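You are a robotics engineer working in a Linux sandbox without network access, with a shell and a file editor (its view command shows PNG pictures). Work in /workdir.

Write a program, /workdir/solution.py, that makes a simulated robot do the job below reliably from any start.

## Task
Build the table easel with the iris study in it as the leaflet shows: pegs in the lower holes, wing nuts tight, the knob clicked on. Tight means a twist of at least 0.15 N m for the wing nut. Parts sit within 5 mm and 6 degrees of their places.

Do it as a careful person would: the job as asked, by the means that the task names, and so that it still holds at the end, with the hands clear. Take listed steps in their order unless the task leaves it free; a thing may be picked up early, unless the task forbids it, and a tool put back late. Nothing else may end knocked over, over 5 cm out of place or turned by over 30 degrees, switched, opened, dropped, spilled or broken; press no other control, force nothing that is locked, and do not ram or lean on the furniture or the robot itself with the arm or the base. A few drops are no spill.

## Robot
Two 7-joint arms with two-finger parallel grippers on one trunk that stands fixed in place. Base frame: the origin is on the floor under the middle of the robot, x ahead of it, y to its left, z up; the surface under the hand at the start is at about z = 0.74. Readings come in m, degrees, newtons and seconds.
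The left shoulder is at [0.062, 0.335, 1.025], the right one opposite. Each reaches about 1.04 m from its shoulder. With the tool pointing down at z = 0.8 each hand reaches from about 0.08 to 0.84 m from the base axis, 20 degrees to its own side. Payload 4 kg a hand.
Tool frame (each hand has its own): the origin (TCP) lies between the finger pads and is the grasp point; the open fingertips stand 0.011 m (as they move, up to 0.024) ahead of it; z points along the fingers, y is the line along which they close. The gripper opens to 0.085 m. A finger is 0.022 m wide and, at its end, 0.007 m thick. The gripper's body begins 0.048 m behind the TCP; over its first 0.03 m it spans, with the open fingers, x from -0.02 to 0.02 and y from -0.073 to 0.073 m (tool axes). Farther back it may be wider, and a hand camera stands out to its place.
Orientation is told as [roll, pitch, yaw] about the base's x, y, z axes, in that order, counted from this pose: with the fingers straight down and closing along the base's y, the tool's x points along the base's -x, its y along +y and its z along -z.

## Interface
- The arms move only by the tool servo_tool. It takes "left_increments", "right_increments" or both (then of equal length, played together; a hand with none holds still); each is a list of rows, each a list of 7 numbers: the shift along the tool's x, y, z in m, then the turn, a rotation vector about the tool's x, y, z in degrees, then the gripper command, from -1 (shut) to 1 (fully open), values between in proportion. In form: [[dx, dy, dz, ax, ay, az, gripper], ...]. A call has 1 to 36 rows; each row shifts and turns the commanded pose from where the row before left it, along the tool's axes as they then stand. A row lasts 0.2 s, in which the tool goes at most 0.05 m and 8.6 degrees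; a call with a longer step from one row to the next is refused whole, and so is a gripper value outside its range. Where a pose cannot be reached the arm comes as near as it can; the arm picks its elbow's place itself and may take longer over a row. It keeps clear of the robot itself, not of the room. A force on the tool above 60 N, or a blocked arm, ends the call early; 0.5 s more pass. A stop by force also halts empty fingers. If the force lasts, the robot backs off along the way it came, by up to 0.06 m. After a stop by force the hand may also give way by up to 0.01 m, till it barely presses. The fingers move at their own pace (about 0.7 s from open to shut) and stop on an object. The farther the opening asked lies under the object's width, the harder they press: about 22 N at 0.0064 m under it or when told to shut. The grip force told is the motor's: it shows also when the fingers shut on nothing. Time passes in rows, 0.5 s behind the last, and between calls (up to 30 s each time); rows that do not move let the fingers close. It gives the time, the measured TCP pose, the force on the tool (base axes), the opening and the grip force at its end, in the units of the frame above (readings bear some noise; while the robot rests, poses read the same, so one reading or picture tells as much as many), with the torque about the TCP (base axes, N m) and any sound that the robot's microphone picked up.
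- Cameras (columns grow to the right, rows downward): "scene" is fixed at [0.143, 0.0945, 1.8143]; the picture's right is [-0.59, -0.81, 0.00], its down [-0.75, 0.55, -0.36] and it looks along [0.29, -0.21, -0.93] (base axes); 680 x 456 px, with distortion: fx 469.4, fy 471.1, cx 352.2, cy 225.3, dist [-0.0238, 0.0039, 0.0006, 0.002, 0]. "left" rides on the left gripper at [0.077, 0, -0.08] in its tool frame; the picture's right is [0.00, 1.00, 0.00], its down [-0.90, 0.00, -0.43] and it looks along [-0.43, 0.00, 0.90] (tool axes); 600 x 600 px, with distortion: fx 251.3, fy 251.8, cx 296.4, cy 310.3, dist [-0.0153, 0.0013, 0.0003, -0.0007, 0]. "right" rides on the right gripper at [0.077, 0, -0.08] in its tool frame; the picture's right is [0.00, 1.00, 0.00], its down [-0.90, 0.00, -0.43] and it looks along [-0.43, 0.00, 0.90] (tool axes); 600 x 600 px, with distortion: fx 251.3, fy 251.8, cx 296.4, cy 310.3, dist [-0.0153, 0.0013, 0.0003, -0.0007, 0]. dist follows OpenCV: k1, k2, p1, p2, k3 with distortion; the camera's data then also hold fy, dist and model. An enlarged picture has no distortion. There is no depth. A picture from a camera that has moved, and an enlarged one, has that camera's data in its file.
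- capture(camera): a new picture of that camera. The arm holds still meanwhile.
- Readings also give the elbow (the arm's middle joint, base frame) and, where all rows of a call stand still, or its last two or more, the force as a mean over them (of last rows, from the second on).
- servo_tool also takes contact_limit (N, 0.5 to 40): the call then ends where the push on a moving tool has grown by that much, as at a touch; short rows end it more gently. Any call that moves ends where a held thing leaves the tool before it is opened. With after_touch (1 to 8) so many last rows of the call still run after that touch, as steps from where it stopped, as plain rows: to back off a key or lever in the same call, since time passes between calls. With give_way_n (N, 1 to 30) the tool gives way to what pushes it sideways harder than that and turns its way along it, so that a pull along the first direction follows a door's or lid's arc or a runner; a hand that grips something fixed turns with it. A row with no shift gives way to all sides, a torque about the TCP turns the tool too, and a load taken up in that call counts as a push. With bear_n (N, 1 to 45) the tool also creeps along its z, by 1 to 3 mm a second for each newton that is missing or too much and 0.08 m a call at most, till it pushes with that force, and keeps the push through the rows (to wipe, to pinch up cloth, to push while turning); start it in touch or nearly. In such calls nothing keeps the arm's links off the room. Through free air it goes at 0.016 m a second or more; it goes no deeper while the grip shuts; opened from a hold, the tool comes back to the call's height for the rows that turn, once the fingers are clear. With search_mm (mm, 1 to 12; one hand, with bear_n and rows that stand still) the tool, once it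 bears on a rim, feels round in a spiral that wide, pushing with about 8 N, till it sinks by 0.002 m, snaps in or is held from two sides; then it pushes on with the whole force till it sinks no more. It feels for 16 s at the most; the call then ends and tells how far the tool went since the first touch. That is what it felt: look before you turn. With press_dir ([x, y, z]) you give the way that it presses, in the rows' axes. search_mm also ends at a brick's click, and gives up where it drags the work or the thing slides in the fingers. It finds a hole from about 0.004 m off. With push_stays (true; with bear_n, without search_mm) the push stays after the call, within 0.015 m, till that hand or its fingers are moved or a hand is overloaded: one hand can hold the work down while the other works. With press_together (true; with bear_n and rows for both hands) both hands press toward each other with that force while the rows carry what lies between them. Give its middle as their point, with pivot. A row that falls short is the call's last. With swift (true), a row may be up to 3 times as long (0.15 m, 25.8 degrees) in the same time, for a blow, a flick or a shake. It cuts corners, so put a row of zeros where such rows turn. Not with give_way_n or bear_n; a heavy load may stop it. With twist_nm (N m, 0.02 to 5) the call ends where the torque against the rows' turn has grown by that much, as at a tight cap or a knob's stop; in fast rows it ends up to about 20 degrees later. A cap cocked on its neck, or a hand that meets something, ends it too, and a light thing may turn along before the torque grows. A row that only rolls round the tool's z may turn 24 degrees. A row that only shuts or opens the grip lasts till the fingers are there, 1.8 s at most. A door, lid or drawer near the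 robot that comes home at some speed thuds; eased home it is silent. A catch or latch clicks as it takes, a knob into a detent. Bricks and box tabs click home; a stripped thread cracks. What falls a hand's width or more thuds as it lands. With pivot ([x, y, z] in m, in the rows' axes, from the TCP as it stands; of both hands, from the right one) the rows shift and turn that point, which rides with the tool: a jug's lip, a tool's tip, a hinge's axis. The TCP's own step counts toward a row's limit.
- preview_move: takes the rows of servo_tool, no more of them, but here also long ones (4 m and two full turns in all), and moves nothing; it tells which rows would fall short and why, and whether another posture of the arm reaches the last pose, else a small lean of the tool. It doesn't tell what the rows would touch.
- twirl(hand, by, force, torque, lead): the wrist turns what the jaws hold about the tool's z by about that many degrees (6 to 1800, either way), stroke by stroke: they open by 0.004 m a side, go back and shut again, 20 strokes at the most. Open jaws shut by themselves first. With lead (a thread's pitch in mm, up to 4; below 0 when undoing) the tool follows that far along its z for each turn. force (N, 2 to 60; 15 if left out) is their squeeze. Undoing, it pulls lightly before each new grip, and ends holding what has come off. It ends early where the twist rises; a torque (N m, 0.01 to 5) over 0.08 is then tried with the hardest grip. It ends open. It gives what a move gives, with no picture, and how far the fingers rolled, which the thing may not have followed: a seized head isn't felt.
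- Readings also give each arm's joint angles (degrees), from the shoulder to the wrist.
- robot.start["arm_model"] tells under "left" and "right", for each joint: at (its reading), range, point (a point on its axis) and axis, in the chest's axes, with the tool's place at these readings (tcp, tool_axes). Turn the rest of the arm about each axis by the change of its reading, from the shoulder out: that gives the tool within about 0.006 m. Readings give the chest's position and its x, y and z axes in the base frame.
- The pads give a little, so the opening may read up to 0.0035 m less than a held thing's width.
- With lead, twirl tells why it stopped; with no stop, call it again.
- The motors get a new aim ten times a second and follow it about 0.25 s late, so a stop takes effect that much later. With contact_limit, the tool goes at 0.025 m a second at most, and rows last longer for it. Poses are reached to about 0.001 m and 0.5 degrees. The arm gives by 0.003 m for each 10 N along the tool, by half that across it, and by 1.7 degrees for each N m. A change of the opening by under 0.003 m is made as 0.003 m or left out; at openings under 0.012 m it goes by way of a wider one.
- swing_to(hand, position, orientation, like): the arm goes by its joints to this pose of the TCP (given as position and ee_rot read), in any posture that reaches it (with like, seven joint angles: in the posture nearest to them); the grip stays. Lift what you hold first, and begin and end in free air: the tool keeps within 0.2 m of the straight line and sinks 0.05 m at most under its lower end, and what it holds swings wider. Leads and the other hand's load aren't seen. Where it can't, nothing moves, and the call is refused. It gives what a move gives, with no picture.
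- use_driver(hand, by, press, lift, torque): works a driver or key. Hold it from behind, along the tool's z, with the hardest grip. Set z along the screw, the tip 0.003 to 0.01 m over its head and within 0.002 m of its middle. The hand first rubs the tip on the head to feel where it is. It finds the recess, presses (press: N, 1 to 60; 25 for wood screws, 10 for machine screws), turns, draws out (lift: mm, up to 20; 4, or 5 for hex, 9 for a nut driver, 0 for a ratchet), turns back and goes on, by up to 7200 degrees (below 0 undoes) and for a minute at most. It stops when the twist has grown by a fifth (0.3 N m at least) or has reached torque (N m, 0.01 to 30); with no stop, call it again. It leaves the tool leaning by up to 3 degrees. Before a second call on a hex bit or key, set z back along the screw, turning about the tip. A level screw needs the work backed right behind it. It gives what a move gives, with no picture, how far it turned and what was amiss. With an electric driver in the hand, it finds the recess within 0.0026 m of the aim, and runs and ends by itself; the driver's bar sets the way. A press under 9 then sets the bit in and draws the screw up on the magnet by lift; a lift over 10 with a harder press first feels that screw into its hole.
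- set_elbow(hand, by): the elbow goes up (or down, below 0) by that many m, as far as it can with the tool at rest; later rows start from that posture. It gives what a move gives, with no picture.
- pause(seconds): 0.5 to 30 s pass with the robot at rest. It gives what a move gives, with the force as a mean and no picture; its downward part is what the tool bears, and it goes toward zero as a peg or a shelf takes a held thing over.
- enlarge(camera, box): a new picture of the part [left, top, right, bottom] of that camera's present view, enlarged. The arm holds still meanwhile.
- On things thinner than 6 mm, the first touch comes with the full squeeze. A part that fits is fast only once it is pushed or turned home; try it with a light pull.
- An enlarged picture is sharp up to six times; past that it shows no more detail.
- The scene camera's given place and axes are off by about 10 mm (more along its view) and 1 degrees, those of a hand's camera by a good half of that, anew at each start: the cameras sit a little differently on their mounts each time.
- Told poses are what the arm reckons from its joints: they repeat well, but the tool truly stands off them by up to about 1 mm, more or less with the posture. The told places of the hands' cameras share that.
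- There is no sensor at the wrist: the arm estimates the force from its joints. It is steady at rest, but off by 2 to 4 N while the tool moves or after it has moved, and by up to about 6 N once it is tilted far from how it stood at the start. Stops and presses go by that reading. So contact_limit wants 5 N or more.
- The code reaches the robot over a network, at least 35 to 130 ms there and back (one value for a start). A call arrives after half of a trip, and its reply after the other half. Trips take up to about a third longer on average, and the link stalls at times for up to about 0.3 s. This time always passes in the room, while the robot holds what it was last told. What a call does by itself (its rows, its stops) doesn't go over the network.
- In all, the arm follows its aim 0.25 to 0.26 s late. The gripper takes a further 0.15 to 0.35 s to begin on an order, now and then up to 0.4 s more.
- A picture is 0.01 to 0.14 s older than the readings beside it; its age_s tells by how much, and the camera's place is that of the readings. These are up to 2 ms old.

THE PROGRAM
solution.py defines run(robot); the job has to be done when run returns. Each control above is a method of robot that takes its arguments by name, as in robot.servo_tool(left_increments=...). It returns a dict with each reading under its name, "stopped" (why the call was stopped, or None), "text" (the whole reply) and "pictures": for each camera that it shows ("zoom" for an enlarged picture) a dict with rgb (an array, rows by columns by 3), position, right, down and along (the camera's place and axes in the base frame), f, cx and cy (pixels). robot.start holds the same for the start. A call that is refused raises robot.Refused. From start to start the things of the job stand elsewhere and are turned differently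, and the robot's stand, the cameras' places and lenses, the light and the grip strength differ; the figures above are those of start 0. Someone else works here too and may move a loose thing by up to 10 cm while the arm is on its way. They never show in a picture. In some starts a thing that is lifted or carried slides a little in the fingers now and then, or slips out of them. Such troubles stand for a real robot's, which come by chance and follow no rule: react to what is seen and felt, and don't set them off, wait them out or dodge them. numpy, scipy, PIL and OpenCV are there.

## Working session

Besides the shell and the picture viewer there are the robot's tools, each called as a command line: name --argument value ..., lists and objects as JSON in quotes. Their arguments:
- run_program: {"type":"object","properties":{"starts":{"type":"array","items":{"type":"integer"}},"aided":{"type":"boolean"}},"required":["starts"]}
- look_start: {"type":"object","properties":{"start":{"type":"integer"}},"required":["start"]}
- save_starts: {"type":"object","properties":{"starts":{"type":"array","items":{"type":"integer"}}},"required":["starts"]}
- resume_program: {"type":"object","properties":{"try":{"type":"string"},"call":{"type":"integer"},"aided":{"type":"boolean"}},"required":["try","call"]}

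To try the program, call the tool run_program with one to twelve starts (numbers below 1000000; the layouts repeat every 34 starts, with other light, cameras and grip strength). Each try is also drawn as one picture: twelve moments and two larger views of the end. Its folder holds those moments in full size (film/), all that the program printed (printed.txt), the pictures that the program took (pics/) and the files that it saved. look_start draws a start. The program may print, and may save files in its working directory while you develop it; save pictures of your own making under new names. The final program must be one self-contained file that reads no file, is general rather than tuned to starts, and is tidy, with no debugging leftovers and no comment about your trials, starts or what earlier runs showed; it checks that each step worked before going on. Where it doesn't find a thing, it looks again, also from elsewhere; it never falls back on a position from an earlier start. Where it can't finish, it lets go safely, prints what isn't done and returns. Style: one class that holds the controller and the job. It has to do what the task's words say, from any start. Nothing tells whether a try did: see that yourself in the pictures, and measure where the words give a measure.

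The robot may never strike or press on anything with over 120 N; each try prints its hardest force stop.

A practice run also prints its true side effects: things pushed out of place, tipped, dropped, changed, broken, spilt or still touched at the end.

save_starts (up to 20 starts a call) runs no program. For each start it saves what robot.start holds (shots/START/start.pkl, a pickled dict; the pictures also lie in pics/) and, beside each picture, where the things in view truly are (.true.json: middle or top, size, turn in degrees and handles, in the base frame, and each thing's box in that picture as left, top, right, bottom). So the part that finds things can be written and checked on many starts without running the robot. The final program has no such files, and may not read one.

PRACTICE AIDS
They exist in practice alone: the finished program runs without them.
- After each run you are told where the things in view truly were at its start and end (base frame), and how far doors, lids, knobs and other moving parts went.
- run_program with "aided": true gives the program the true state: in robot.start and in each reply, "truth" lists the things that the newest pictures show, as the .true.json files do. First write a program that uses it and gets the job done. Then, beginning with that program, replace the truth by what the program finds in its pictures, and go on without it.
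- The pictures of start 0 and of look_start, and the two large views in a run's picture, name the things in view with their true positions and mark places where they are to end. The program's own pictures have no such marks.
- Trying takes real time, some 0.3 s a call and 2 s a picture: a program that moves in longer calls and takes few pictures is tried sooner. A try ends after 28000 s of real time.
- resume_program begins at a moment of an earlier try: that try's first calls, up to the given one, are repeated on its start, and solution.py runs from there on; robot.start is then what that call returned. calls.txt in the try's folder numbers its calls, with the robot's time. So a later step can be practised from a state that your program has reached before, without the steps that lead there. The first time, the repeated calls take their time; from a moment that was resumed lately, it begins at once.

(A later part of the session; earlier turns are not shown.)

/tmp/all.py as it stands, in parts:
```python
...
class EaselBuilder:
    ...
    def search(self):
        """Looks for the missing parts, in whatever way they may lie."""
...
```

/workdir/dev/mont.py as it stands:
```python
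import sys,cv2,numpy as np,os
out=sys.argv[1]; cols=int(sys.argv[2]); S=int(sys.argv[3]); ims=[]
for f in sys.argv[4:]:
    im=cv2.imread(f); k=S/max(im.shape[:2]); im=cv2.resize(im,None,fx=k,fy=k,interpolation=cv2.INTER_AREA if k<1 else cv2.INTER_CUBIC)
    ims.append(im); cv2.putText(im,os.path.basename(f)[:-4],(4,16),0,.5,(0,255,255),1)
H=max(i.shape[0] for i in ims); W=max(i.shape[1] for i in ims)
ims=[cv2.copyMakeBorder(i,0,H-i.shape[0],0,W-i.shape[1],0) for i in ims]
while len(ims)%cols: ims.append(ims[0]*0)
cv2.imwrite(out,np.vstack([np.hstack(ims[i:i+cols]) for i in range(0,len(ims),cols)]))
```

```bash
cd /workdir; sed -n 1,250p src/o_plan.py
```

```text
    # ------------------------------------------------------------ choosing grasps

    def obstacles(self, without=None):
        parts = [hull_at(part.sort, part.pose) for part in self.parts if part is not without and part.pose is not None]
        return np.concatenate([*self.fixtures.values(), *self.ghosts, *parts])

    def standing(self, number):
        """The obstacles that cannot be cleared away when the step of this number is due."""
        boxes = [*self.fixtures.values()] + [hull_at(KINDS[step.name], self.site @ step.seat) for step in LEAFLET[:number]]
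        study = self.parts[STUDY]
        return np.concatenate(boxes + ([hull_at(study.sort, study.pose)] if number < STUDY and study.pose is not None else []))

    def options(self, hand, sort, poses, index, fixed, leads=()):
        """Which of the grasps the hand can have on a part at the pose beside each, and at what cost.

        Without leads, the part goes straight up from the table and so does the empty hand. With them,
        it passes these offsets, and the empty hand may also draw back along the fingers.
        """
        grasps, arm = grasps_of(sort), hand.arm
        tools = poses @ grasps.tool[index]
        on_table, leads = not len(leads), np.array(leads if len(leads) else [LIFT * UP])
        wrists = tools[:, :3, 3] - tools[:, :3, 2] * arm.lengths[2] - arm.shoulder
        far = np.maximum(np.linalg.norm(wrists, axis=1), np.linalg.norm(wrists + leads[-1], axis=1))
        which = np.nonzero((tools[:, 2, 2] < 0.3) & (far < 0.729))[0]
        boxes = placed(grasps.boxes[index[which]], tools[which])
        fine = (lowest(boxes[:, :4]) > self.height + FLOOR_ROOM) & (lowest(boxes[:, 4:]) > self.height + 0.004)
        which, boxes = which[fine], boxes[fine]

        def gaps(boxes, offsets, against, far):
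            moving = boxes.copy()
            moving[:, :, 3] += np.reshape(offsets, (-1, 1, 3))
            return clearance(moving, against, far)

        gap = np.full((len(which), 2), np.inf)
        corners_of_way = np.vstack([np.zeros(3), leads])
        for a, b in zip(corners_of_way, leads):
            for offset in np.linspace(a, b, int(np.linalg.norm(b - a) / 0.022) + 2):
                fingers, body = gaps(boxes[:, :4], offset, fixed, 0.006), gaps(boxes[:, 4:], offset, fixed, 0.01)
                gap = np.minimum(gap, np.column_stack([fingers, body]))
                fine = gap.min(1) > 0.0008
                which, boxes, gap = which[fine], boxes[fine], gap[fine]
        own = placed(grasps.boxes[index[which]], grasps.tool[index[which]])
        exits = np.full((len(which), 3), np.nan)
        for way in ([UP * np.ones((len(which), 1))] if on_table else [UP * np.ones((len(which), 1)), -tools[which, :3, 2]]):
            free = np.ones(len(which), bool)
            for length in np.array([0.2, 0.5, 1.0]) * LIFT:
                in_part = np.einsum('nji,nj->ni', poses[which, :3, :3], way * length)
                needed = 0.006 if length == LIFT else -0.0003
                free &= gaps(own, in_part, placed(sort.form.body, np.eye(4))[0], 0.007) > needed
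                if not on_table:
                    free &= gaps(boxes, way * length, fixed, 0.002) > 0.0008
            exits[free] = way[free] * LIFT
        fine = np.isfinite(exits[:, 0])
        which, gap, exits = which[fine], gap[fine], exits[fine]
        joints = postures(arm, tools[which])
        cost, ends = strain(arm, joints), []
        for offset in [leads[-1]] + [exits] * (not on_table):
            there = tools[which]
            there[:, :3, 3] += offset
            ends.append(postures(arm, there))
            cost = np.where(np.abs(ends[-1] - joints).max(2) < 70, np.maximum(cost, strain(arm, ends[-1])), np.inf)
        best = np.argsort(cost, 1)[:, :8]
        cost = np.take_along_axis(cost, best, 1)
        cost += ((1 - gap / (0.006, 0.01)) ** 2 @ (1.5, 3) + 0.5 * (1 + tools[which, 2, 2]))[:, None]
        fine = np.isfinite(cost[:, 0])
        return Record(hand=hand, which=which[fine], index=index[which][fine], pose=poses[which][fine], exit=exits[fine],
                      cost=cost[fine], joints=np.take_along_axis(ends[0], best[..., None], 1)[fine])

    def all_options(self, hand, sort, poses, index, fixed, leads=()):
        """The options for each of the grasps at each of the poses."""
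        poses = np.reshape(poses, (-1, 4, 4))
        return self.options(hand, sort, np.repeat(poses, len(index), 0), np.tile(index, len(poses)), fixed, leads)

    def picks(self, part, fixed):
        """For each hand, the options for taking a part from where it lies.

        Those like a grasp that failed cost more, and so do leaning ones on the tips of a nut with a wing on the table.
        """
        grasps = grasps_of(part.sort)
        found = [self.all_options(hand, part.sort, part.pose, np.arange(len(grasps.cost)), fixed) for hand in self.hands]
        for picks in found if part.rolled else ():
            picks.cost += 5 * ((grasps.width > 0.02) & (np.abs(grasps.tool[:, 2, 2]) > 0.1))[picks.index, None]
        for picks, (hand, tool) in itertools.product(found, part.shunned):
            unlike = (grasps.tool[picks.index] - tool)[:, :3] / (0.5, 0.5, 0.5, 0.025)
            picks.cost += (3 if hand is picks.hand else 1) * np.exp(-(unlike ** 2).sum((1, 2)))[:, None]
        return found

    def cheapest(self, part, picks, places, fixed, extra=None):
        """The best move that takes a part by one of the picks and sets it down by one of the places."""
        hand, grasps = picks.hand, grasps_of(part.sort)
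        row = np.full(len(grasps.cost), -1)
        row[picks.index] = np.arange(len(picks.index))
        k = np.nonzero(row[places.index] >= 0)[0]
        base = grasps.cost[places.index[k]] + (0 if extra is None else extra[k])
        order = np.argsort(base + places.cost[k, 0] + picks.cost[row[places.index[k]], 0])[:400]
        k, base = k[order], base[order]
        i = row[places.index[k]]
        a, b = np.nan_to_num(picks.joints[i][:, :, None]), np.nan_to_num(places.joints[k][:, None])
        cost = base[:, None, None] + picks.cost[i][:, :, None] + places.cost[k][:, None]
        cost = cost + np.abs(a - b).max(3) / 150 + 2 * (a[..., 5] * b[..., 5] < 0)
        cost += np.abs(a - self.joints(hand)).max(3) / 400
        for flat in np.argsort(cost, None)[:60]:
            n, p, q = np.unravel_index(flat, cost.shape)
            links = link_boxes(hand.arm, [a[n, p, 0], b[n, 0, q]])[:, 1:]
            if np.isfinite(cost[n, p, q]) and clearance(links, fixed).min() > 0.03 and lowest(links).min() > self.height + 0.03:
                grasp = picks.index[i[n]]
                return Record(part=part, hand=hand, tool=grasps.tool[grasp], width=grasps.width[grasp], pick=a[n, p, 0],
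                              place=b[n, 0, q], goal=places.pose[k[n]], exit=places.exit[k[n]], cost=cost[n, p, q],
                              step=None, lean=np.eye(4), giving=None)
        return None

    @staticmethod
    def varied(sort, index, costs, *rests, count=24):
        """Some of the cheapest grasps, all unlike, that suit the part lying in each of these ways."""
        grasps = grasps_of(sort)
        index = index[np.argsort(grasps.cost[index] + costs)]
        for rest in rests:
            tools = rest @ grasps.tool[index]
            index = index[(lowest(placed(grasps.boxes[index], tools)) > FLOOR_ROOM) & (tools[:, 2, 2] < -0.1)]
        keys = np.round(np.hstack([grasps.tool[index, :3, 2] * 9, grasps.tool[index, :3, 1] * 9,
                                   grasps.tool[index, :3, 3] / 0.05]))
        return index[np.sort(np.unique(keys, axis=0, return_index=True)[1])][:count]

    def seatings(self, hand, step, fixed, index=None):
        """The options for setting a step's part in its seat in the easel."""
        sort, grasps = KINDS[step.name], grasps_of(KINDS[step.name])
        index = np.arange(len(grasps.cost)) if index is None else index
        index = index[grasps.cost[index] < WEAK]
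        if step.name == 'nut':
            index = index[grasps.width[index] < 0.02]
        if step.name == 'knob':
            index = index[grasps.tool[index, 2, 2] < -0.85][:400]
        for point in step.sights:
            tools = grasps.tool[index]
            seen = apply(inverse(CAMERA), np.einsum('nji,nj->ni', tools[:, :3, :3], point - tools[:, :3, 3]))
            beside = np.linalg.norm((tools @ CAMERA)[:, :2, 3], axis=1) > 0.045
            index = index[(seen[:, 1] < 0.58 * seen[:, 2]) & (seen[:, 1] > -seen[:, 2]) & beside]
        turns = np.array([turn('z', a) for a in range(0, 360, 15)]) if step.name == 'nut' else sort.alike
        return self.all_options(hand, sort, self.site @ step.seat @ turns, index, fixed, step.leads @ self.site[:3, :3].T)

    def spots(self, part, rest, fixed):
        """For one free spot on the table after another, the poses that the part may be laid in there, with their costs.

        A small part, which would bounce if it fell, is best kept near where it is and well inside the table's edges.
        """
        xy = np.stack(np.meshgrid(np.arange(0.24, 0.9, 0.02), np.arange(-0.6, 0.5, 0.02)), -1).reshape(-1, 2)
        points = np.column_stack([xy, np.full(len(xy), self.height + 0.004)])
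        fixed = np.concatenate([fixed, self.reserved] + [each.room for each in self.loose() if each is not part])
        dots = placed(np.zeros((1, 3, 2)), np.array([shift(*p) for p in points]))
        room = np.minimum(clearance(dots, fixed, 0.07), self.within(points) - 0.03)
        cost, risk = np.linalg.norm(xy - HANDY, axis=1) / 0.1, np.zeros(len(xy))
        if part.sort.small:
            carried = np.linalg.norm(xy - self.centre(part)[:2], axis=1)
            cost, risk = np.minimum(cost, carried / 0.04), carried / 0.25 + np.maximum(0.13 - self.within(points), 0) / 0.05
        cost += risk - room / 0.025 + np.where(room > 0.025, 0, np.inf)
        while np.isfinite(cost.min()):
            best = cost.argmin()
            cost[np.linalg.norm(xy - xy[best], axis=1) < 0.03] = np.inf
            poses = np.array([shift(*xy[best], self.height) @ turn('z', yaw) @ rest for yaw in range(0, 360, 20)])
            gap = clearance(placed(part.sort.form.hull, poses), fixed, 0.03)
            edge = np.array([self.within(apply(pose, corners(part.sort.form.bounds))).min() for pose in poses])
            fine = (gap > 0.016) & (edge > 0.015)
            if fine.any():
                yield poses[fine], (0.03 - gap[fine]) / 0.02 + risk[best]

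    def within(self, points):
        """How far points lie inside the table's edges."""
        local = apply(inverse(self.table.pose), points)
        return np.min([local[..., 0], self.table.depth - local[..., 0], -local[..., 1]], 0)

    def direct_move(self, part, step, picks, fixed):
        """The best move that takes a part straight to its seat."""
        moves = [self.cheapest(part, pick, self.seatings(pick.hand, step, fixed, pick.index), fixed) for pick in picks]
        move = min(filter(None, moves), key=lambda move: move.cost, default=None)
        if move:
            move.step, move.turn = step, rigid(inverse(self.site @ step.seat) @ move.goal)
        return move

    def next_move(self, part, step):
        """The move that seats a part or, if there is no good one, lays it down so that there will be one."""
        fixed = self.obstacles(part)
        picks = self.picks(part, fixed)
        direct = self.direct_move(part, step, picks, fixed)
        if step.name == 'study' or direct and direct.cost < 6 + 3 * part.layings:
            return direct
        staged = self.staging(part, step, picks, fixed, fixed)
        if not staged and not part.sort.small and part.pose[2, :3] @ part.sort.rests[0][2, :3] < 0.9:
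            staged = first_of(self.passing(part, step, pick, fixed) for pick in picks if len(pick.index))
        return direct if direct and (not staged or staged.cost + 1 > direct.cost) else staged

    def clearing(self, part):
        """The move that lays a part aside for later."""
        fixed, number = self.obstacles(part), self.last_use(part)
        later = np.concatenate([fixed, self.standing(number)])
        return None if number == STUDY else self.staging(part, LEAFLET[number], self.picks(part, fixed), fixed, later)

    @staticmethod
    def last_use(part):
        return max(number for number, step in enumerate(LEAFLET) if step.name == part.name)

    def staging(self, part, step, picks, fixed, later):
        """The best move to a spot on the table from which the part gets on to its seat, among the later obstacles."""
        sort, grasps = part.sort, grasps_of(part.sort)
        every = np.arange(len(grasps.cost))
        seatings = [self.seatings(hand, step, later, every) for hand in self.hands]
        layings = sorted(sort.layings, key=lambda laying: -round(3 * laying[0][2, :3] @ step.seat[2, :3]))
        for rank, (rest, lean) in enumerate(layings):
            firsts = [(pick, self.varied(sort, pick.index, pick.cost[:, 0], rest @ lean)) for pick in picks]
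            seconds = []
            for seating in seatings:
                costs = np.full(len(every), np.inf)
                np.minimum.at(costs, seating.index, grasps.cost[seating.index] + seating.cost[:, 0])
                seconds.append((seating.hand, self.varied(sort, seating.index, seating.cost[:, 0], rest), costs))
            if rank and not any(len(index) for _, index, _ in seconds):
                index = np.unique(np.concatenate([self.varied(sort, every, 0, rest, goal @ tilt)
                                                  for goal, tilt in layings if goal is layings[0][0]]))
                seconds = [(hand, index, grasps.cost + 3) for hand in self.hands]
            firsts, seconds = ([entry for entry in entries if len(entry[1])] for entries in (firsts, seconds))
            best, found = None, 0
            for poses, crowding in itertools.islice(self.spots(part, rest, later), 36) if firsts and seconds else ():
                then = np.full(len(poses), np.inf)
                for hand, index, costs in seconds:
                    again = self.all_options(hand, sort, poses, index, later)
                    np.minimum.at(then, again.which // len(index), costs[again.index] + again.cost[:, 0])
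                fine = np.isfinite(then)
                for pick, index in firsts if fine.any() else ():
                    places = self.all_options(pick.hand, sort, poses[fine] @ lean, index, fixed)
                    move = self.cheapest(part, pick, places, fixed, (then + crowding)[fine][places.which // len(index)])
                    if move:
                        found += 1
                        best = move if best is None or move.cost < best.cost else best
                if best and best.cost < 4 + 0.5 * found:
                    break
            if best:
                best.lean = lean
                return best
        return None

    def meeting(self, part, hands, grasps, fixed):
        """The part's pose in the air at which both hands can have their grasps on it, their postures and the cost."""
        poses = np.tile(np.eye(4), (800, 1, 1))
        poses[:, :3, :3] = Rotation.random(len(poses), random_state=self.random).as_matrix()
        poses[:, :3, 3] = (self.random.uniform((0.36, -0.15, 0.9), (0.62, 0.15, 1.2), (len(poses), 3))
                           - poses[:, :3, :3] @ part.sort.form.middle)
        ways = [np.array([grasp @ shift(0, 0, -back) for back in (0, LIFT / 2, LIFT)]) for grasp in grasps]
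        joints = [postures(hand.arm, poses @ way[0]) for hand, way in zip(hands, ways)]
        strains = np.array([strain(hand.arm, each) + np.abs(np.nan_to_num(each) - hand.rest.joints).max(2) / 150
                            for hand, each in zip(hands, joints)])
        costs = strains.min(2).sum(0) + 5 * (poses[:, 2, 3] - self.height)
```

```bash
cd /workdir; f=runs/054_start95/printed.txt; grep -v "swing\|PIN\|detect.*\[\] " $f | sed -n 1,75p | cut -c1-230
```

```text
[39 #19]   detect left 0.7 [('sole', [0.635, -0.118, 0.754]), ('foot', [0.547, 0.026, 0.766]), ('upright', [0.489, 0.04, 0.749]), ('peg', [0.573, -0.162, 0.747]), ('trough', [0.503, 0.179, 0.748]), ('mast', [0.489, 0.089, 0.752]),
[39 #19] calibrate 5706 0.94 0.93
[39 #19]   LOSE sole sight_in
[39 #19]   LOSE foot sight_in
[39 #19]   LOSE upright sight_in
[39 #19]   LOSE peg sight_in
[39 #19]   LOSE trough sight_in
[39 #19]   LOSE mast sight_in
[39 #19]   LOSE study sight_in
[39 #19]   LOSE knob sight_in
[39 #19]   detect scene 0.75 [('sole', [0.636, -0.12, 0.754]), ('foot', [0.544, 0.026, 0.766]), ('foot', [0.775, -0.201, 0.766]), ('upright', [0.485, 0.04, 0.749]), ('upright', [0.808, -0.235, 0.749]), ('peg', [0.572, -0.165, 0.74
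[39 #19]   detect left 0.75 [('knob', [0.516, -0.163, 0.748])] cpu 1.88
[39 #19] calibrate 7608 0.92 0.91
[39 #19] survey done; missing [] mounts [ 0.92  2.42 -5.4   0.32  0.43 -0.33] [-2.26 -6.15  6.47  0.09  0.07  0.47]
[39 #19] site [ 0.64 -0.2 ] -45.0 done 0 cpu 17.0
[39 #19] PLAN 0 foot right stage 1.27 w 30 (0.777,-0.199,0.783) tilt 15 dir 48 camup -0.3 | (0.419,-0.099,0.783) tilt 15 dir 130 camup -0.3 cpu 2.5
[72 #21]   look foot mark 0.96 True share 0.98 scores [117, 40, -40, -41] up [-0.  0.  1.] moved [-0.1   0.44] 0.05 true 
[72 #21]   LOSE sole verify
With 0 parts in place: the sole is not where it was.
[91 #29]   detect right 0.72 [('sole', [0.635, -0.12, 0.754])] cpu 1.54
[91 #29] PLAN 0 foot right stage 1.27 w 30 (0.777,-0.199,0.780) tilt 15 dir 48 camup 0.3 | (0.419,-0.099,0.780) tilt 15 dir 130 camup 0.3 cpu 0.59
[95 #31]   look foot mark 0.94 True share 0.95 scores [103, 30, -13, -17] up [-0.  0.  1.] moved [-0.42  0.1 ] 0.04 true 
[95 #31]   verify right 
[95 #32]   verify scene sole 0.67, foot 0.94, foot 0.89, upright 0.93, (upright 1.00), peg 0.76, peg 0.77, trough 0.96, (ledge 0.00), (rail 0.00), nut 0.79, nut 0.74, mast 0.96, study 0.88, clamp 0.88, (knob 1.00)
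[108 #39]   hold True 228 0.84 slid [ 0.63 -0.05 -0.16] [0.13 0.34 0.11] true 
[112 #41]     call servo_tool ['push', 'push'] F [-0.6  1.2  0. ] stopped in row 4 (right hand): the force on the tool changed by as muc [] []
[115 #44]   look foot mark 0.94 True share 0.95 scores [104, 30, -6, -27] up [0. 0. 1.] moved [-0.58 -0.23] 0.04 true 
[115 #44]   verify right 
[115 #44] PLAN 0 peg right stage 4.59 w 14 (0.565,-0.171,0.766) tilt 0 dir 43 camup 0.0 | (0.512,-0.105,0.766) tilt 0 dir 30 camup 0.0 cpu 1.46
[120 #46]   look peg mark 0.89 True share 0.92 scores [43] up [0. 1. 0.] moved [ 0.01 -0.49] 0.0 true 
[120 #46]   verify right 
[120 #47]   verify scene (sole 0.75), foot 0.83, foot 0.98, upright 0.68, (upright 0.62), (peg 0.00), peg 0.61, trough 0.96, ledge 0.80, rail 0.92, (nut 0.00), (nut 0.00), mast 0.93, study 0.86, (clamp 0.00), (knob 0.00)
[127 #53]   hold True 129 0.86 slid [ 0.57 -0.05 -0.71] [ 0.   -0.3   0.11] true 
[133 #58]   look peg mark 0.91 True share 0.94 scores [45] up [0. 1. 0.] moved [-0.14 -0.32] 0.06 true 
[133 #58]   verify right 
[133 #58] PLAN 0 nut right stage 5.59 w 34 (0.540,-0.210,0.766) tilt 30 dir -111 camup -0.5 | (0.344,-0.025,0.768) tilt 28 dir 130 camup 0.5 cpu 0.35
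[136 #60]   look nut mark 0.96 True share 0.94 scores [54, -14] up [0. 1. 0.] moved [0.5  0.79] 1.36 true 
[136 #60]   verify right 
[136 #61]   verify scene (sole 0.00), foot 0.89, (foot 0.00), upright 0.78, upright 0.88, (peg 0.00), (peg 0.00), trough 0.85, ledge 0.91, rail 0.98, (nut 0.00), (nut 0.00), mast 0.90, (study 0.91), clamp 0.97, (knob 0.00)
[149 #68]   hold True 208 0.81 slid [ 0.28 -0.17 -1.24] [ 0.09 -0.37  0.16] true 
[151 #69]     call servo_tool ['advance', 'lay', 'run_through'] F [ 0.4  0.5 12.9] None ['heard: thud'] []
[151 #69]     OFF ['advance', 'advance', 'lay', 'run_through'] 7.76 0.4 F [ 0.4  0.5 12.9] [ 10.8  44.  -23.6 109.9 -20.5  35.6 118.6] time: 150.6
[152 #70]     call servo_tool ['push', 'push'] F [ 0.4  1.8 -1.6] stopped in row 2 (right hand): the force on the tool changed by as muc [] []
[153 #71]     call servo_tool ['push', 'push'] F [ 0.2  1.9 -1.9] stopped in row 3 (right hand): the force on the tool changed by as muc [] []
[154 #72]     call servo_tool ['push', 'push'] F [ 0.2  2.  -2.6] stopped in row 2 (right hand): the force on the tool changed by as muc [] []
[154 #72]   push lay left 22.77 F [ 0.2  2.  -2.6]
[157 #75]   look nut mark 0.22 True share 0.21 scores [-33, -31, -35, -35, -30, -32, -31, -14, -21, -32] up [ 0. -0.  1.] moved [1.12 1.18] 0.1 true 
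[157 #75]   LOSE nut disbelieve
With 0 parts in place: the nut is not where it was.
[209 #110] PLAN 0 sole right seat 0.45 w 50 (0.634,-0.119,0.765) tilt 15 dir 136 camup -0.3 | (0.633,-0.198,0.765) tilt 15 dir 135 camup -0.3 cpu 0.11
[213 #112]   look sole mark 0.74 True share 0.94 scores [127, 51] up [-0.  0.  1.] moved [-0.22 -0.06] 0.22 true 
[213 #112]   verify right 
[213 #113]   LOSE foot verify
With 0 parts in place: the foot is not where it was.
[220 #116]   detect scene 0.72 [('foot', [0.35, -0.031, 0.766])] cpu 2.04
[240 #130]     OFF ['look_around', 'bring', 'travel', 'run_through'] 3.07 0.36 F [-0.1  1.4  0.2] [ 11.7  37.5 -52.8  85.9  30.9  71.7  51.2] time: 240.4
[266 #147] PLAN 0 sole right seat 0.46 w 50 (0.634,-0.119,0.765) tilt 15 dir 136 camup -0.3 | (0.633,-0.198,0.765) tilt 15 dir 135 camup -0.3 cpu 0.43
[272 #149]   look sole mark 0.71 True share 0.89 scores [115, 53] up [-0.  0.  1.] moved [-0.16  0.4 ] 0.05 true 
[272 #149]   verify right 
[272 #150]   verify scene sole 0.56, foot 0.76, foot 0.90, upright 0.67, (upright 0.00), peg 0.80, peg 0.75, trough 0.94, (ledge 0.00), (rail 1.00), (nut 0.00), mast 0.85, study 0.85, (clamp 0.00), (knob 1.00)
[281 #156]   hold True 315 0.84 slid [-0.14 -0.4  -0.49] [-0.03 -0.04  0.01] true 
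[287 #161]   look sole mark 0.71 True share 0.87 scores [111, 56] up [-0.  0.  1.] moved [-0.64 -1.02] 0.1 true 
[287 #161]   verify right 
[287 #161] PLAN 1 clamp right stage 1.08 w 52 (0.678,-0.330,0.762) tilt 0 dir -51 camup 0.0 | (0.460,-0.140,0.762) tilt 0 dir -10 camup 0.0 cpu 2.42
[291 #163]   look clamp mark 0.88 True share 0.96 scores [114, 55, 20, 52] up [0. 0. 1.] moved [0.02 0.85] 0.12 true 
[291 #163]   verify right 
[291 #164]   verify scene foot 0.92, foot 0.96, upright 0.77, upright 0.90, peg 0.86, peg 0.83, trough 0.94, ledge 0.82, (rail 0.00), nut 0.83, mast 0.92, study 0.85, (clamp 1.00), (knob 1.00)
[300 #170]   hold True 359 0.93 slid [-0.12 -0.07 -0.81] [ 0.19 -0.48  0.09] true 
[303 #172]   push lay left 1.65 F [-0.4  1.8  2.8]
[306 #175]   look clamp mark 0.97 True share 0.96 scores [113, 52, 24, 55] up [0. 0. 1.] moved [-0.07 -0.32] 0.15 true 
[306 #175]   verify right 
[306 #175] PLAN 1 foot right seat 0.37 w 72 (0.356,-0.019,0.777) tilt 15 dir -140 camup -0.3 | (0.594,-0.161,0.777) tilt 15 dir 135 camup -0.3 cpu 1.24
[310 #177]   look foot mark 0.75 True share 0.93 scores [102, 50, -21, -28] up [0. 0. 1.] moved [-0.02 -0.61] 0.01 true 
[310 #177]   verify right 
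[310 #178]   verify scene foot 0.78, (foot 0.00), (upright 0.00), upright 0.93, peg 0.86, (peg 0.00), (trough 1.00), ledge 0.90, rail 0.97, nut 0.85, (mast 0.00), study 0.86, clamp 0.91, (knob 1.00)
```

```bash
cd /workdir; python3 - <<'E'
import glob,re,collections
S=collections.defaultdict(list)
for f in sorted(glob.glob('runs/05[04]_start*/printed.txt')):
    t=open(f).read(); st=f.split('start')[1].split('/')[0]
    ms=list(re.finditer(r'#(\d+)\] (PLAN|PUSHER)[^\n]*',t))
    for m,n in zip(ms,ms[1:]+[None]):
        g=re.search(r'PLAN \d+ nut \w+ (\w+) (\S+) w (\d+) .*?tilt (\d+).*\| .*?tilt (\d+)',m[0])
        if not g: continue
        seg=t[m.end():n.start() if n else None]
        w=re.findall(r'place: ([^\n]*)',seg)
        if w and 'otherwise' in w[0] : continue
        look=re.findall(r'look nut.*up \[([^\]]*)\]',seg)
        up=[round(abs(float(x)),1) for x in look[-1].split()] if len(look)>1 else None
        key=(g[1],g[3],'t0' if g[4]=='0' else 't>0','turn' if abs(int(g[5])-int(g[4]))>20 else 'same')
        S[key].append((st+'#'+m[1],w[0][4:26] if w else 'ok',up))
for k,v in sorted(S.items()):
    c=collections.Counter((x[1],str(x[2])) for x in v); print(k,len(v),dict(c)); print('     ',[x[0]+' '+x[1][4:12] for x in v if x[1]!='ok'])
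E
for s in 91 92 96 99; do f=runs/054_start$s/printed.txt; grep -B4 "nut sits askew" $f | cut -c1-170 | grep -v "verify\|swing"; done
```

```text
('seat', '13', 't0', 'same') 56 {('ok', 'None'): 42, ('nut sits askew in the ', '[0.0, 0.0, 1.0]'): 10, ('nut does not go into i', '[0.0, 0.0, 1.0]'): 1, ('nut slipped out of the', 'None'): 1, ('clamp is not where it ', 'None'): 1, ('right arm was stopped:', '[0.0, 0.0, 1.0]'): 1}
      ['77#559 sits ask', '78#467 sits ask', '79#449 sits ask', '84#632 does not', '85#545 slipped ', '87#363 p is not', '91#399 sits ask', '91#436 sits ask', '92#479 sits ask', '92#514 sits ask', '92#548 sits ask', '96#501 sits ask', '99#657 sits ask', '99#705 t arm wa']
('stage', '34', 't0', 'same') 2 {('ok', '[0.0, 1.0, 0.0]'): 2}
      []
('stage', '34', 't0', 'turn') 49 {('ok', '[0.0, 0.0, 1.0]'): 40, ('nut slipped out of the', 'None'): 8, ('nut did not come betwe', 'None'): 1}
      ['77#508 slipped ', '77#533 slipped ', '83#491 slipped ', '85#504 slipped ', '85#602 slipped ', '88#469 slipped ', '88#484 slipped ', '88#532 slipped ', '95#471 did not ']
('stage', '34', 't>0', 'same') 14 {('ok', '[0.0, 1.0, 0.0]'): 9, ('ok', '[0.0, 0.0, 1.0]'): 2, ('ok', '[0.0, 0.9, 0.5]'): 1, ('nut is not where it wa', '[0.0, 0.0, 1.0]'): 1, ('nut did not come betwe', 'None'): 1}
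      ['95#58 is not w', '99#627 did not ']
('stage', '34', 't>0', 'turn') 4 {('ok', '[0.0, 1.0, 0.0]'): 4}
      []
('stage', '9', 't>0', 'same') 3 {('nut slipped out of the', 'None'): 1, ('ok', '[0.0, 1.0, 0.0]'): 2}
      ['77#341 slipped ']
[634 #399] PLAN 10 nut right seat 0.92 w 13 (0.441,0.040,0.767) tilt 0 dir -1 camup 0.0 | (0.542,-0.044,0.975) tilt 0 dir -14 camup 0.0 cpu 0.12
[643 #401]   look nut mark 0.73 True share 0.78 scores [28, -16, -13, 5, 28, 6, -2, -5, -2, 3] up [-0. -0.  1.] moved [-1.11 -0.7 ] 0.78 true 
[652 #408]   hold False 92 0.43 slid [0. 0. 0.] [0. 0. 0.] true 
With 10 parts in place: the nut sits askew in the fingers.
--
[720 #436] PLAN 10 nut right seat 1.4 w 13 (0.441,0.040,0.767) tilt 0 dir -3 camup 0.0 | (0.542,-0.044,0.975) tilt 0 dir -46 camup 0.0 cpu 0.12
[728 #438]   look nut mark 0.55 True share 0.51 scores [8, -9, 5, -15, -10, 7, -4, -5, -2, -2] up [0. 0. 1.] moved [0.04 0.12] 0.08 true 
[738 #445]   hold False 96 0.36 slid [0. 0. 0.] [0. 0. 0.] true 
With 10 parts in place: the nut sits askew in the fingers.
[821 #481]     OFF ['advance', 'pick', 'travel', 'run_through'] 3.81 0.2 F [-1.   0.9 -0.5] [ 30.6  54.4 -18.8  62.5  16.8  65.8  98.2] time: 821.0
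[821 #482]   look nut mark 0.78 True share 0.8 scores [35, -3, -15, 17, 1, 5, -1, 1, -1, 0] up [-0.  0.  1.] moved [-1.04 -0.72] 9.53 true 
[832 #489]   hold False 92 0.45 slid [0. 0. 0.] [0. 0. 0.] true 
With 11 parts in place: the nut sits askew in the fingers.
--
[886 #514] PLAN 11 nut right seat 0.9 w 13 (0.540,0.058,0.767) tilt 0 dir 96 camup -0.0 | (0.660,-0.150,0.974) tilt 0 dir 0 camup 0.0 cpu 0.78
[898 #517]   look nut mark 0.9 True share 0.84 scores [32, 6, -1, -4, -2, 3] up [-0.  0.  1.] moved [-1.79  0.27] 1.41 true 
[908 #524]   hold False 88 0.4 slid [0. 0. 0.] [0. 0. 0.] true 
With 11 parts in place: the nut sits askew in the fingers.
--
[957 #548] PLAN 11 nut right seat 3.88 w 13 (0.539,0.058,0.767) tilt 0 dir 91 camup -0.0 | (0.660,-0.149,0.973) tilt 0 dir 0 camup 0.0 cpu 0.04
[968 #551]   look nut mark 0.84 True share 0.81 scores [30, 3, -1, -4, -1, 7] up [-0.  0.  1.] moved [-0.04 -0.23] 0.0 true 
[978 #558]   hold False 89 0.42 slid [0. 0. 0.] [0. 0. 0.] true 
With 11 parts in place: the nut sits askew in the fingers.
[836 #501] PLAN 11 nut right seat 0.75 w 13 (0.741,-0.200,0.767) tilt 0 dir 12 camup -0.0 | (0.612,-0.096,0.975) tilt 0 dir 15 camup -0.0 cpu 0.04
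[840 #503]   look nut mark 0.65 True share 0.59 scores [14, -8, -4, -6, -10, 6, -2, -3, -4, 6] up [-0. -0.  1.] moved [1.27 0.95] 0.55 true 
[850 #510]   hold False 88 0.42 slid [0. 0. 0.] [0. 0. 0.] true 
With 11 parts in place: the nut sits askew in the fingers.
[1124 #669]   meas approach off [-1.06  0.92 12.42] [ 0.1   0.33 -0.01] part [92.    0.64] mates [53.    0.85] F [0.2 0.2 0.4]
[1124 #669]   insight [ 0.02 15.7 ]
[1127 #672]   meas peek off [138.88 -60.27  34.63] [-0.17 -0.05 -0.22] part [49.    0.55] mates [51.   0.8] F [ 0.3  1.8 -0.6]
[1130 #675]   REHOLD False 90 0.44 [0. 0. 0.] [0. 0. 0.]
With 11 parts in place: the nut sits askew in the fingers.
```

```bash
cd /workdir/runs; python3 ../dev/mont.py /tmp/m.jpg 4 380 054_start91/f0408_hold_nut.jpg 054_start91/f0445_hold_nut.jpg 054_start92/f0489_hold_nut.jpg 054_start92/f0524_hold_nut.jpg 054_start92/f0558_hold_nut.jpg 054_start96/f0510_hold_nut.jpg 054_start99/f0675_rehold_nut.jpg 054_start88/f0583_hold_nut.jpg; ls 054_start92/*nut*.jpg | sed 's/.*\///' | tr '\n' ' '; grep -h "hold True" -A1 054_start*/printed.txt | grep -B1 "easel" | grep "hold True 8[0-9] \|hold True 9[0-9] " | cut -c1-100 | head -30
```

```text
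f0037_look_nut.jpg f0045_hold_nut.jpg f0050_look_nut.jpg f0350_look_nut.jpg f0357_hold_nut.jpg f0360_meas_nut.jpg f0363_meas_nut.jpg f0366_meas_nut.jpg f0371_meas_nut.jpg f0374_seated_nut.jpg f0377_above_nut.jpg f0383_above_nut.jpg f0394_above_nut.jpg f0405_above_nut.jpg f0417_above_nut.jpg f0433_look_nut.jpg f0441_hold_nut.jpg f0446_look_nut.jpg f0449_look_nut.jpg f0457_hold_nut.jpg f0462_look_nut.jpg f0464_look_nut.jpg f0466_look_nut.jpg f0474_hold_nut.jpg f0479_look_nut.jpg f0482_look_nut.jpg f0489_hold_nut.jpg f0491_hold_nut.jpg f0496_look_nut.jpg f0517_look_nut.jpg f0524_hold_nut.jpg f0526_hold_nut.jpg f0531_look_nut.jpg f0551_look_nut.jpg f0558_hold_nut.jpg f0560_hold_nut.jpg f0565_look_nut.jpg f0585_look_nut.jpg f0592_hold_nut.jpg f0595_meas_nut.jpg f0598_meas_nut.jpg f0601_meas_nut.jpg f0606_meas_nut.jpg f0609_seated_nut.jpg f0612_above_nut.jpg f0618_above_nut.jpg f0629_above_nut.jpg f0640_above_nut.jpg f0655_above_nut.jpg [602 #376]   hold True 85 0.75 slid [ 0.43  0.14 -0.56] [ 0.14 -0.66 -0.  ] true 
[1061 #583]   hold True 92 0.74 slid [ 0.52  0.19 -0.08] [ 0.32 -0.67 -0.  ] true 
[560 #339]   hold True 96 0.7 slid [-0.35 -0.1   0.24] [-0.   -0.37  0.  ] true 
[791 #447]   hold True 92 0.7 slid [ 0.91 -0.19  0.06] [ 0.21 -0.42 -0.  ] true 
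[892 #509]   hold True 86 0.78 slid [-1.53  0.33  0.06] [ 0.09 -0.38  0.  ] true 
[1072 #585]   hold True 92 0.64 slid [ 0.48 -0.32  0.16] [-0.05 -0.33  0.  ] true 
[561 #357]   hold True 87 0.66 slid [ 0.3  -0.17 -0.1 ] [ 0.14 -0.58  0.  ] true 
[1051 #592]   hold True 90 0.69 slid [-1.01 -0.2  -0.15] [ 0.2  -0.56 -0.  ] true 
[548 #346]   hold True 95 0.74 slid [-0.68 -0.48  0.48] [ 0.25 -0.36 -0.  ] true 
[821 #468]   hold True 98 0.69 slid [-1.79  0.45  0.46] [ 0.23 -0.66 -0.  ] true 
[558 #355]   hold True 89 0.74 slid [0.41 0.19 0.33] [-0.05 -0.58  0.  ] true 
[832 #479]   hold True 89 0.74 slid [0.73 0.41 0.26] [ 0.03 -0.06 -0.  ] true 
[887 #550]   hold True 94 0.7 slid [-0.22 -0.02 -0.3 ] [-0.03 -0.66  0.  ] true 
[580 #382]   hold True 88 0.68 slid [-0.42 -0.13  0.28] [ 0.09 -0.66 -0.  ] true 
[951 #553]   hold True 92 0.75 slid [-1.63  0.02  0.39] [ 0.13 -0.27 -0.  ] true 
[552 #340]   hold True 91 0.68 slid [0.01 0.07 0.2 ] [-0.29 -0.51  0.  ] true 
[783 #445]   hold True 95 0.74 slid [-0.8  -0.25  0.02] [-0.04 -0.62  0.  ] true 
[584 #357]   hold True 90 0.76 slid [-0.4   0.11  0.18] [ 0.08 -0.55 -0.  ] true 
[810 #458]   hold True 94 0.65 slid [ 1.19 -0.2  -1.01] [ 0.37 -0.13 -0.  ] true 
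[823 #517]   hold True 93 0.7 slid [ 0.48 -0.42  0.73] [-0.18 -0.86  0.  ] true 
[1120 #666]   hold True 91 0.6 slid [-0.48 -0.39  0.62] [ 0.03 -0.56 -0.  ] true 
[1230 #719]   hold True 95 0.48 slid [-1.81  0.19  0.77] [ 0.22 20.77  0.04] true 
[1354 #778]   hold True 91 0.69 slid [-0.59 -0.41  0.8 ] [ 0.14 -0.3   0.  ] true 
```

View /tmp/m.jpg

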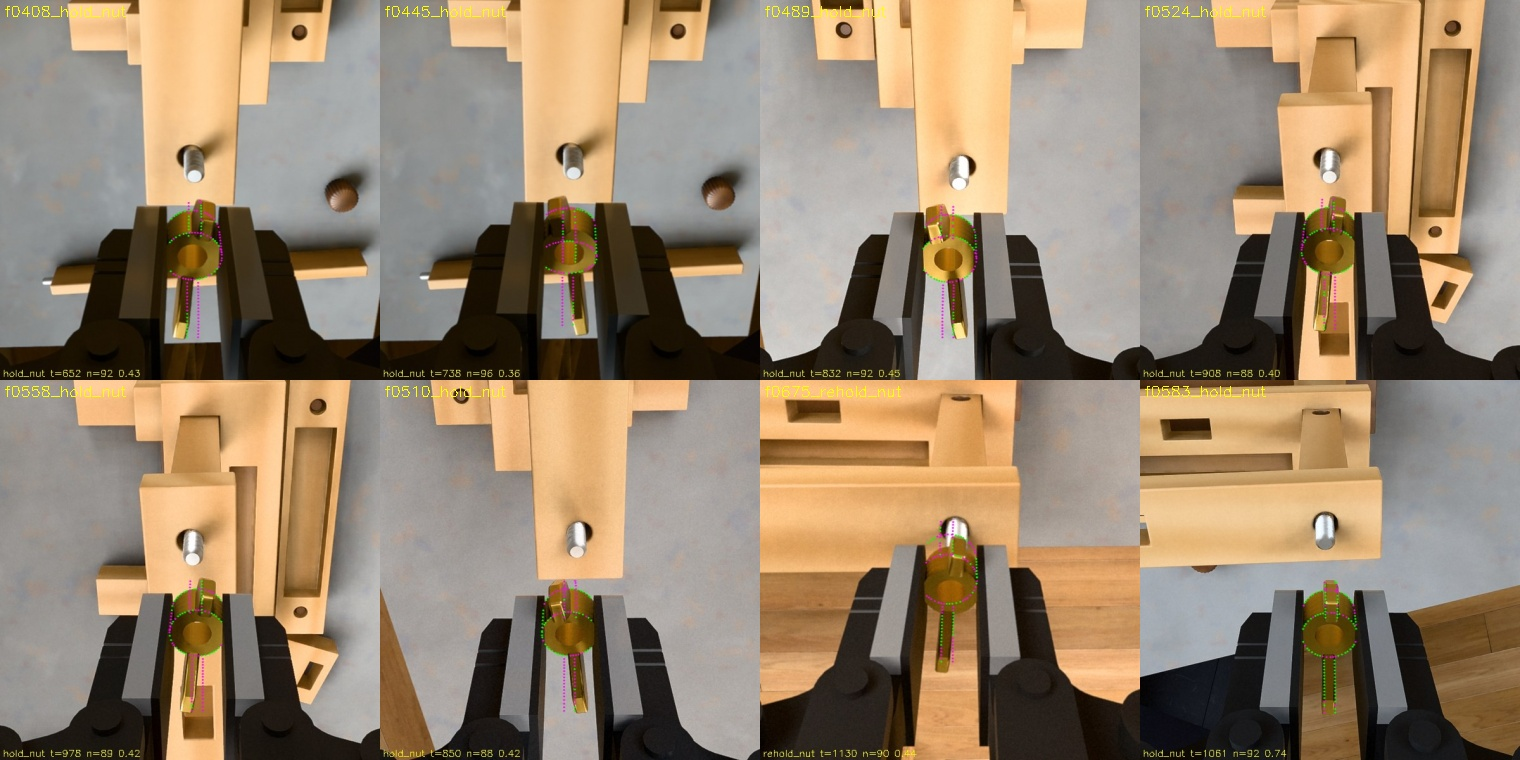

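```bash
cd /workdir; ls; wc -l src/*.py; cat build.sh; diff -r src old/src054 && echo same
```

```text
build.sh
dev
old
pics
runs
shots
solution.py
src
start0
   199 src/a_geom.py
   205 src/b_arm.py
   184 src/c_vision.py
   206 src/d_parts.py
   273 src/e_find.py
   119 src/m_class.py
   216 src/n_move.py
   486 src/o_plan.py
   106 src/p_look.py
    96 src/q_calib.py
   288 src/r_survey.py
   675 src/s_handle.py
   134 src/t_job.py
  3187 total
#!/bin/bash
# usage: build.sh [dev files...]
cd /workdir; cat src/[a-z]_*.py "$@" > solution.py; python3 -c "import ast;ast.parse(open('/workdir/solution.py').read())"; wc -l solution.py
same
```

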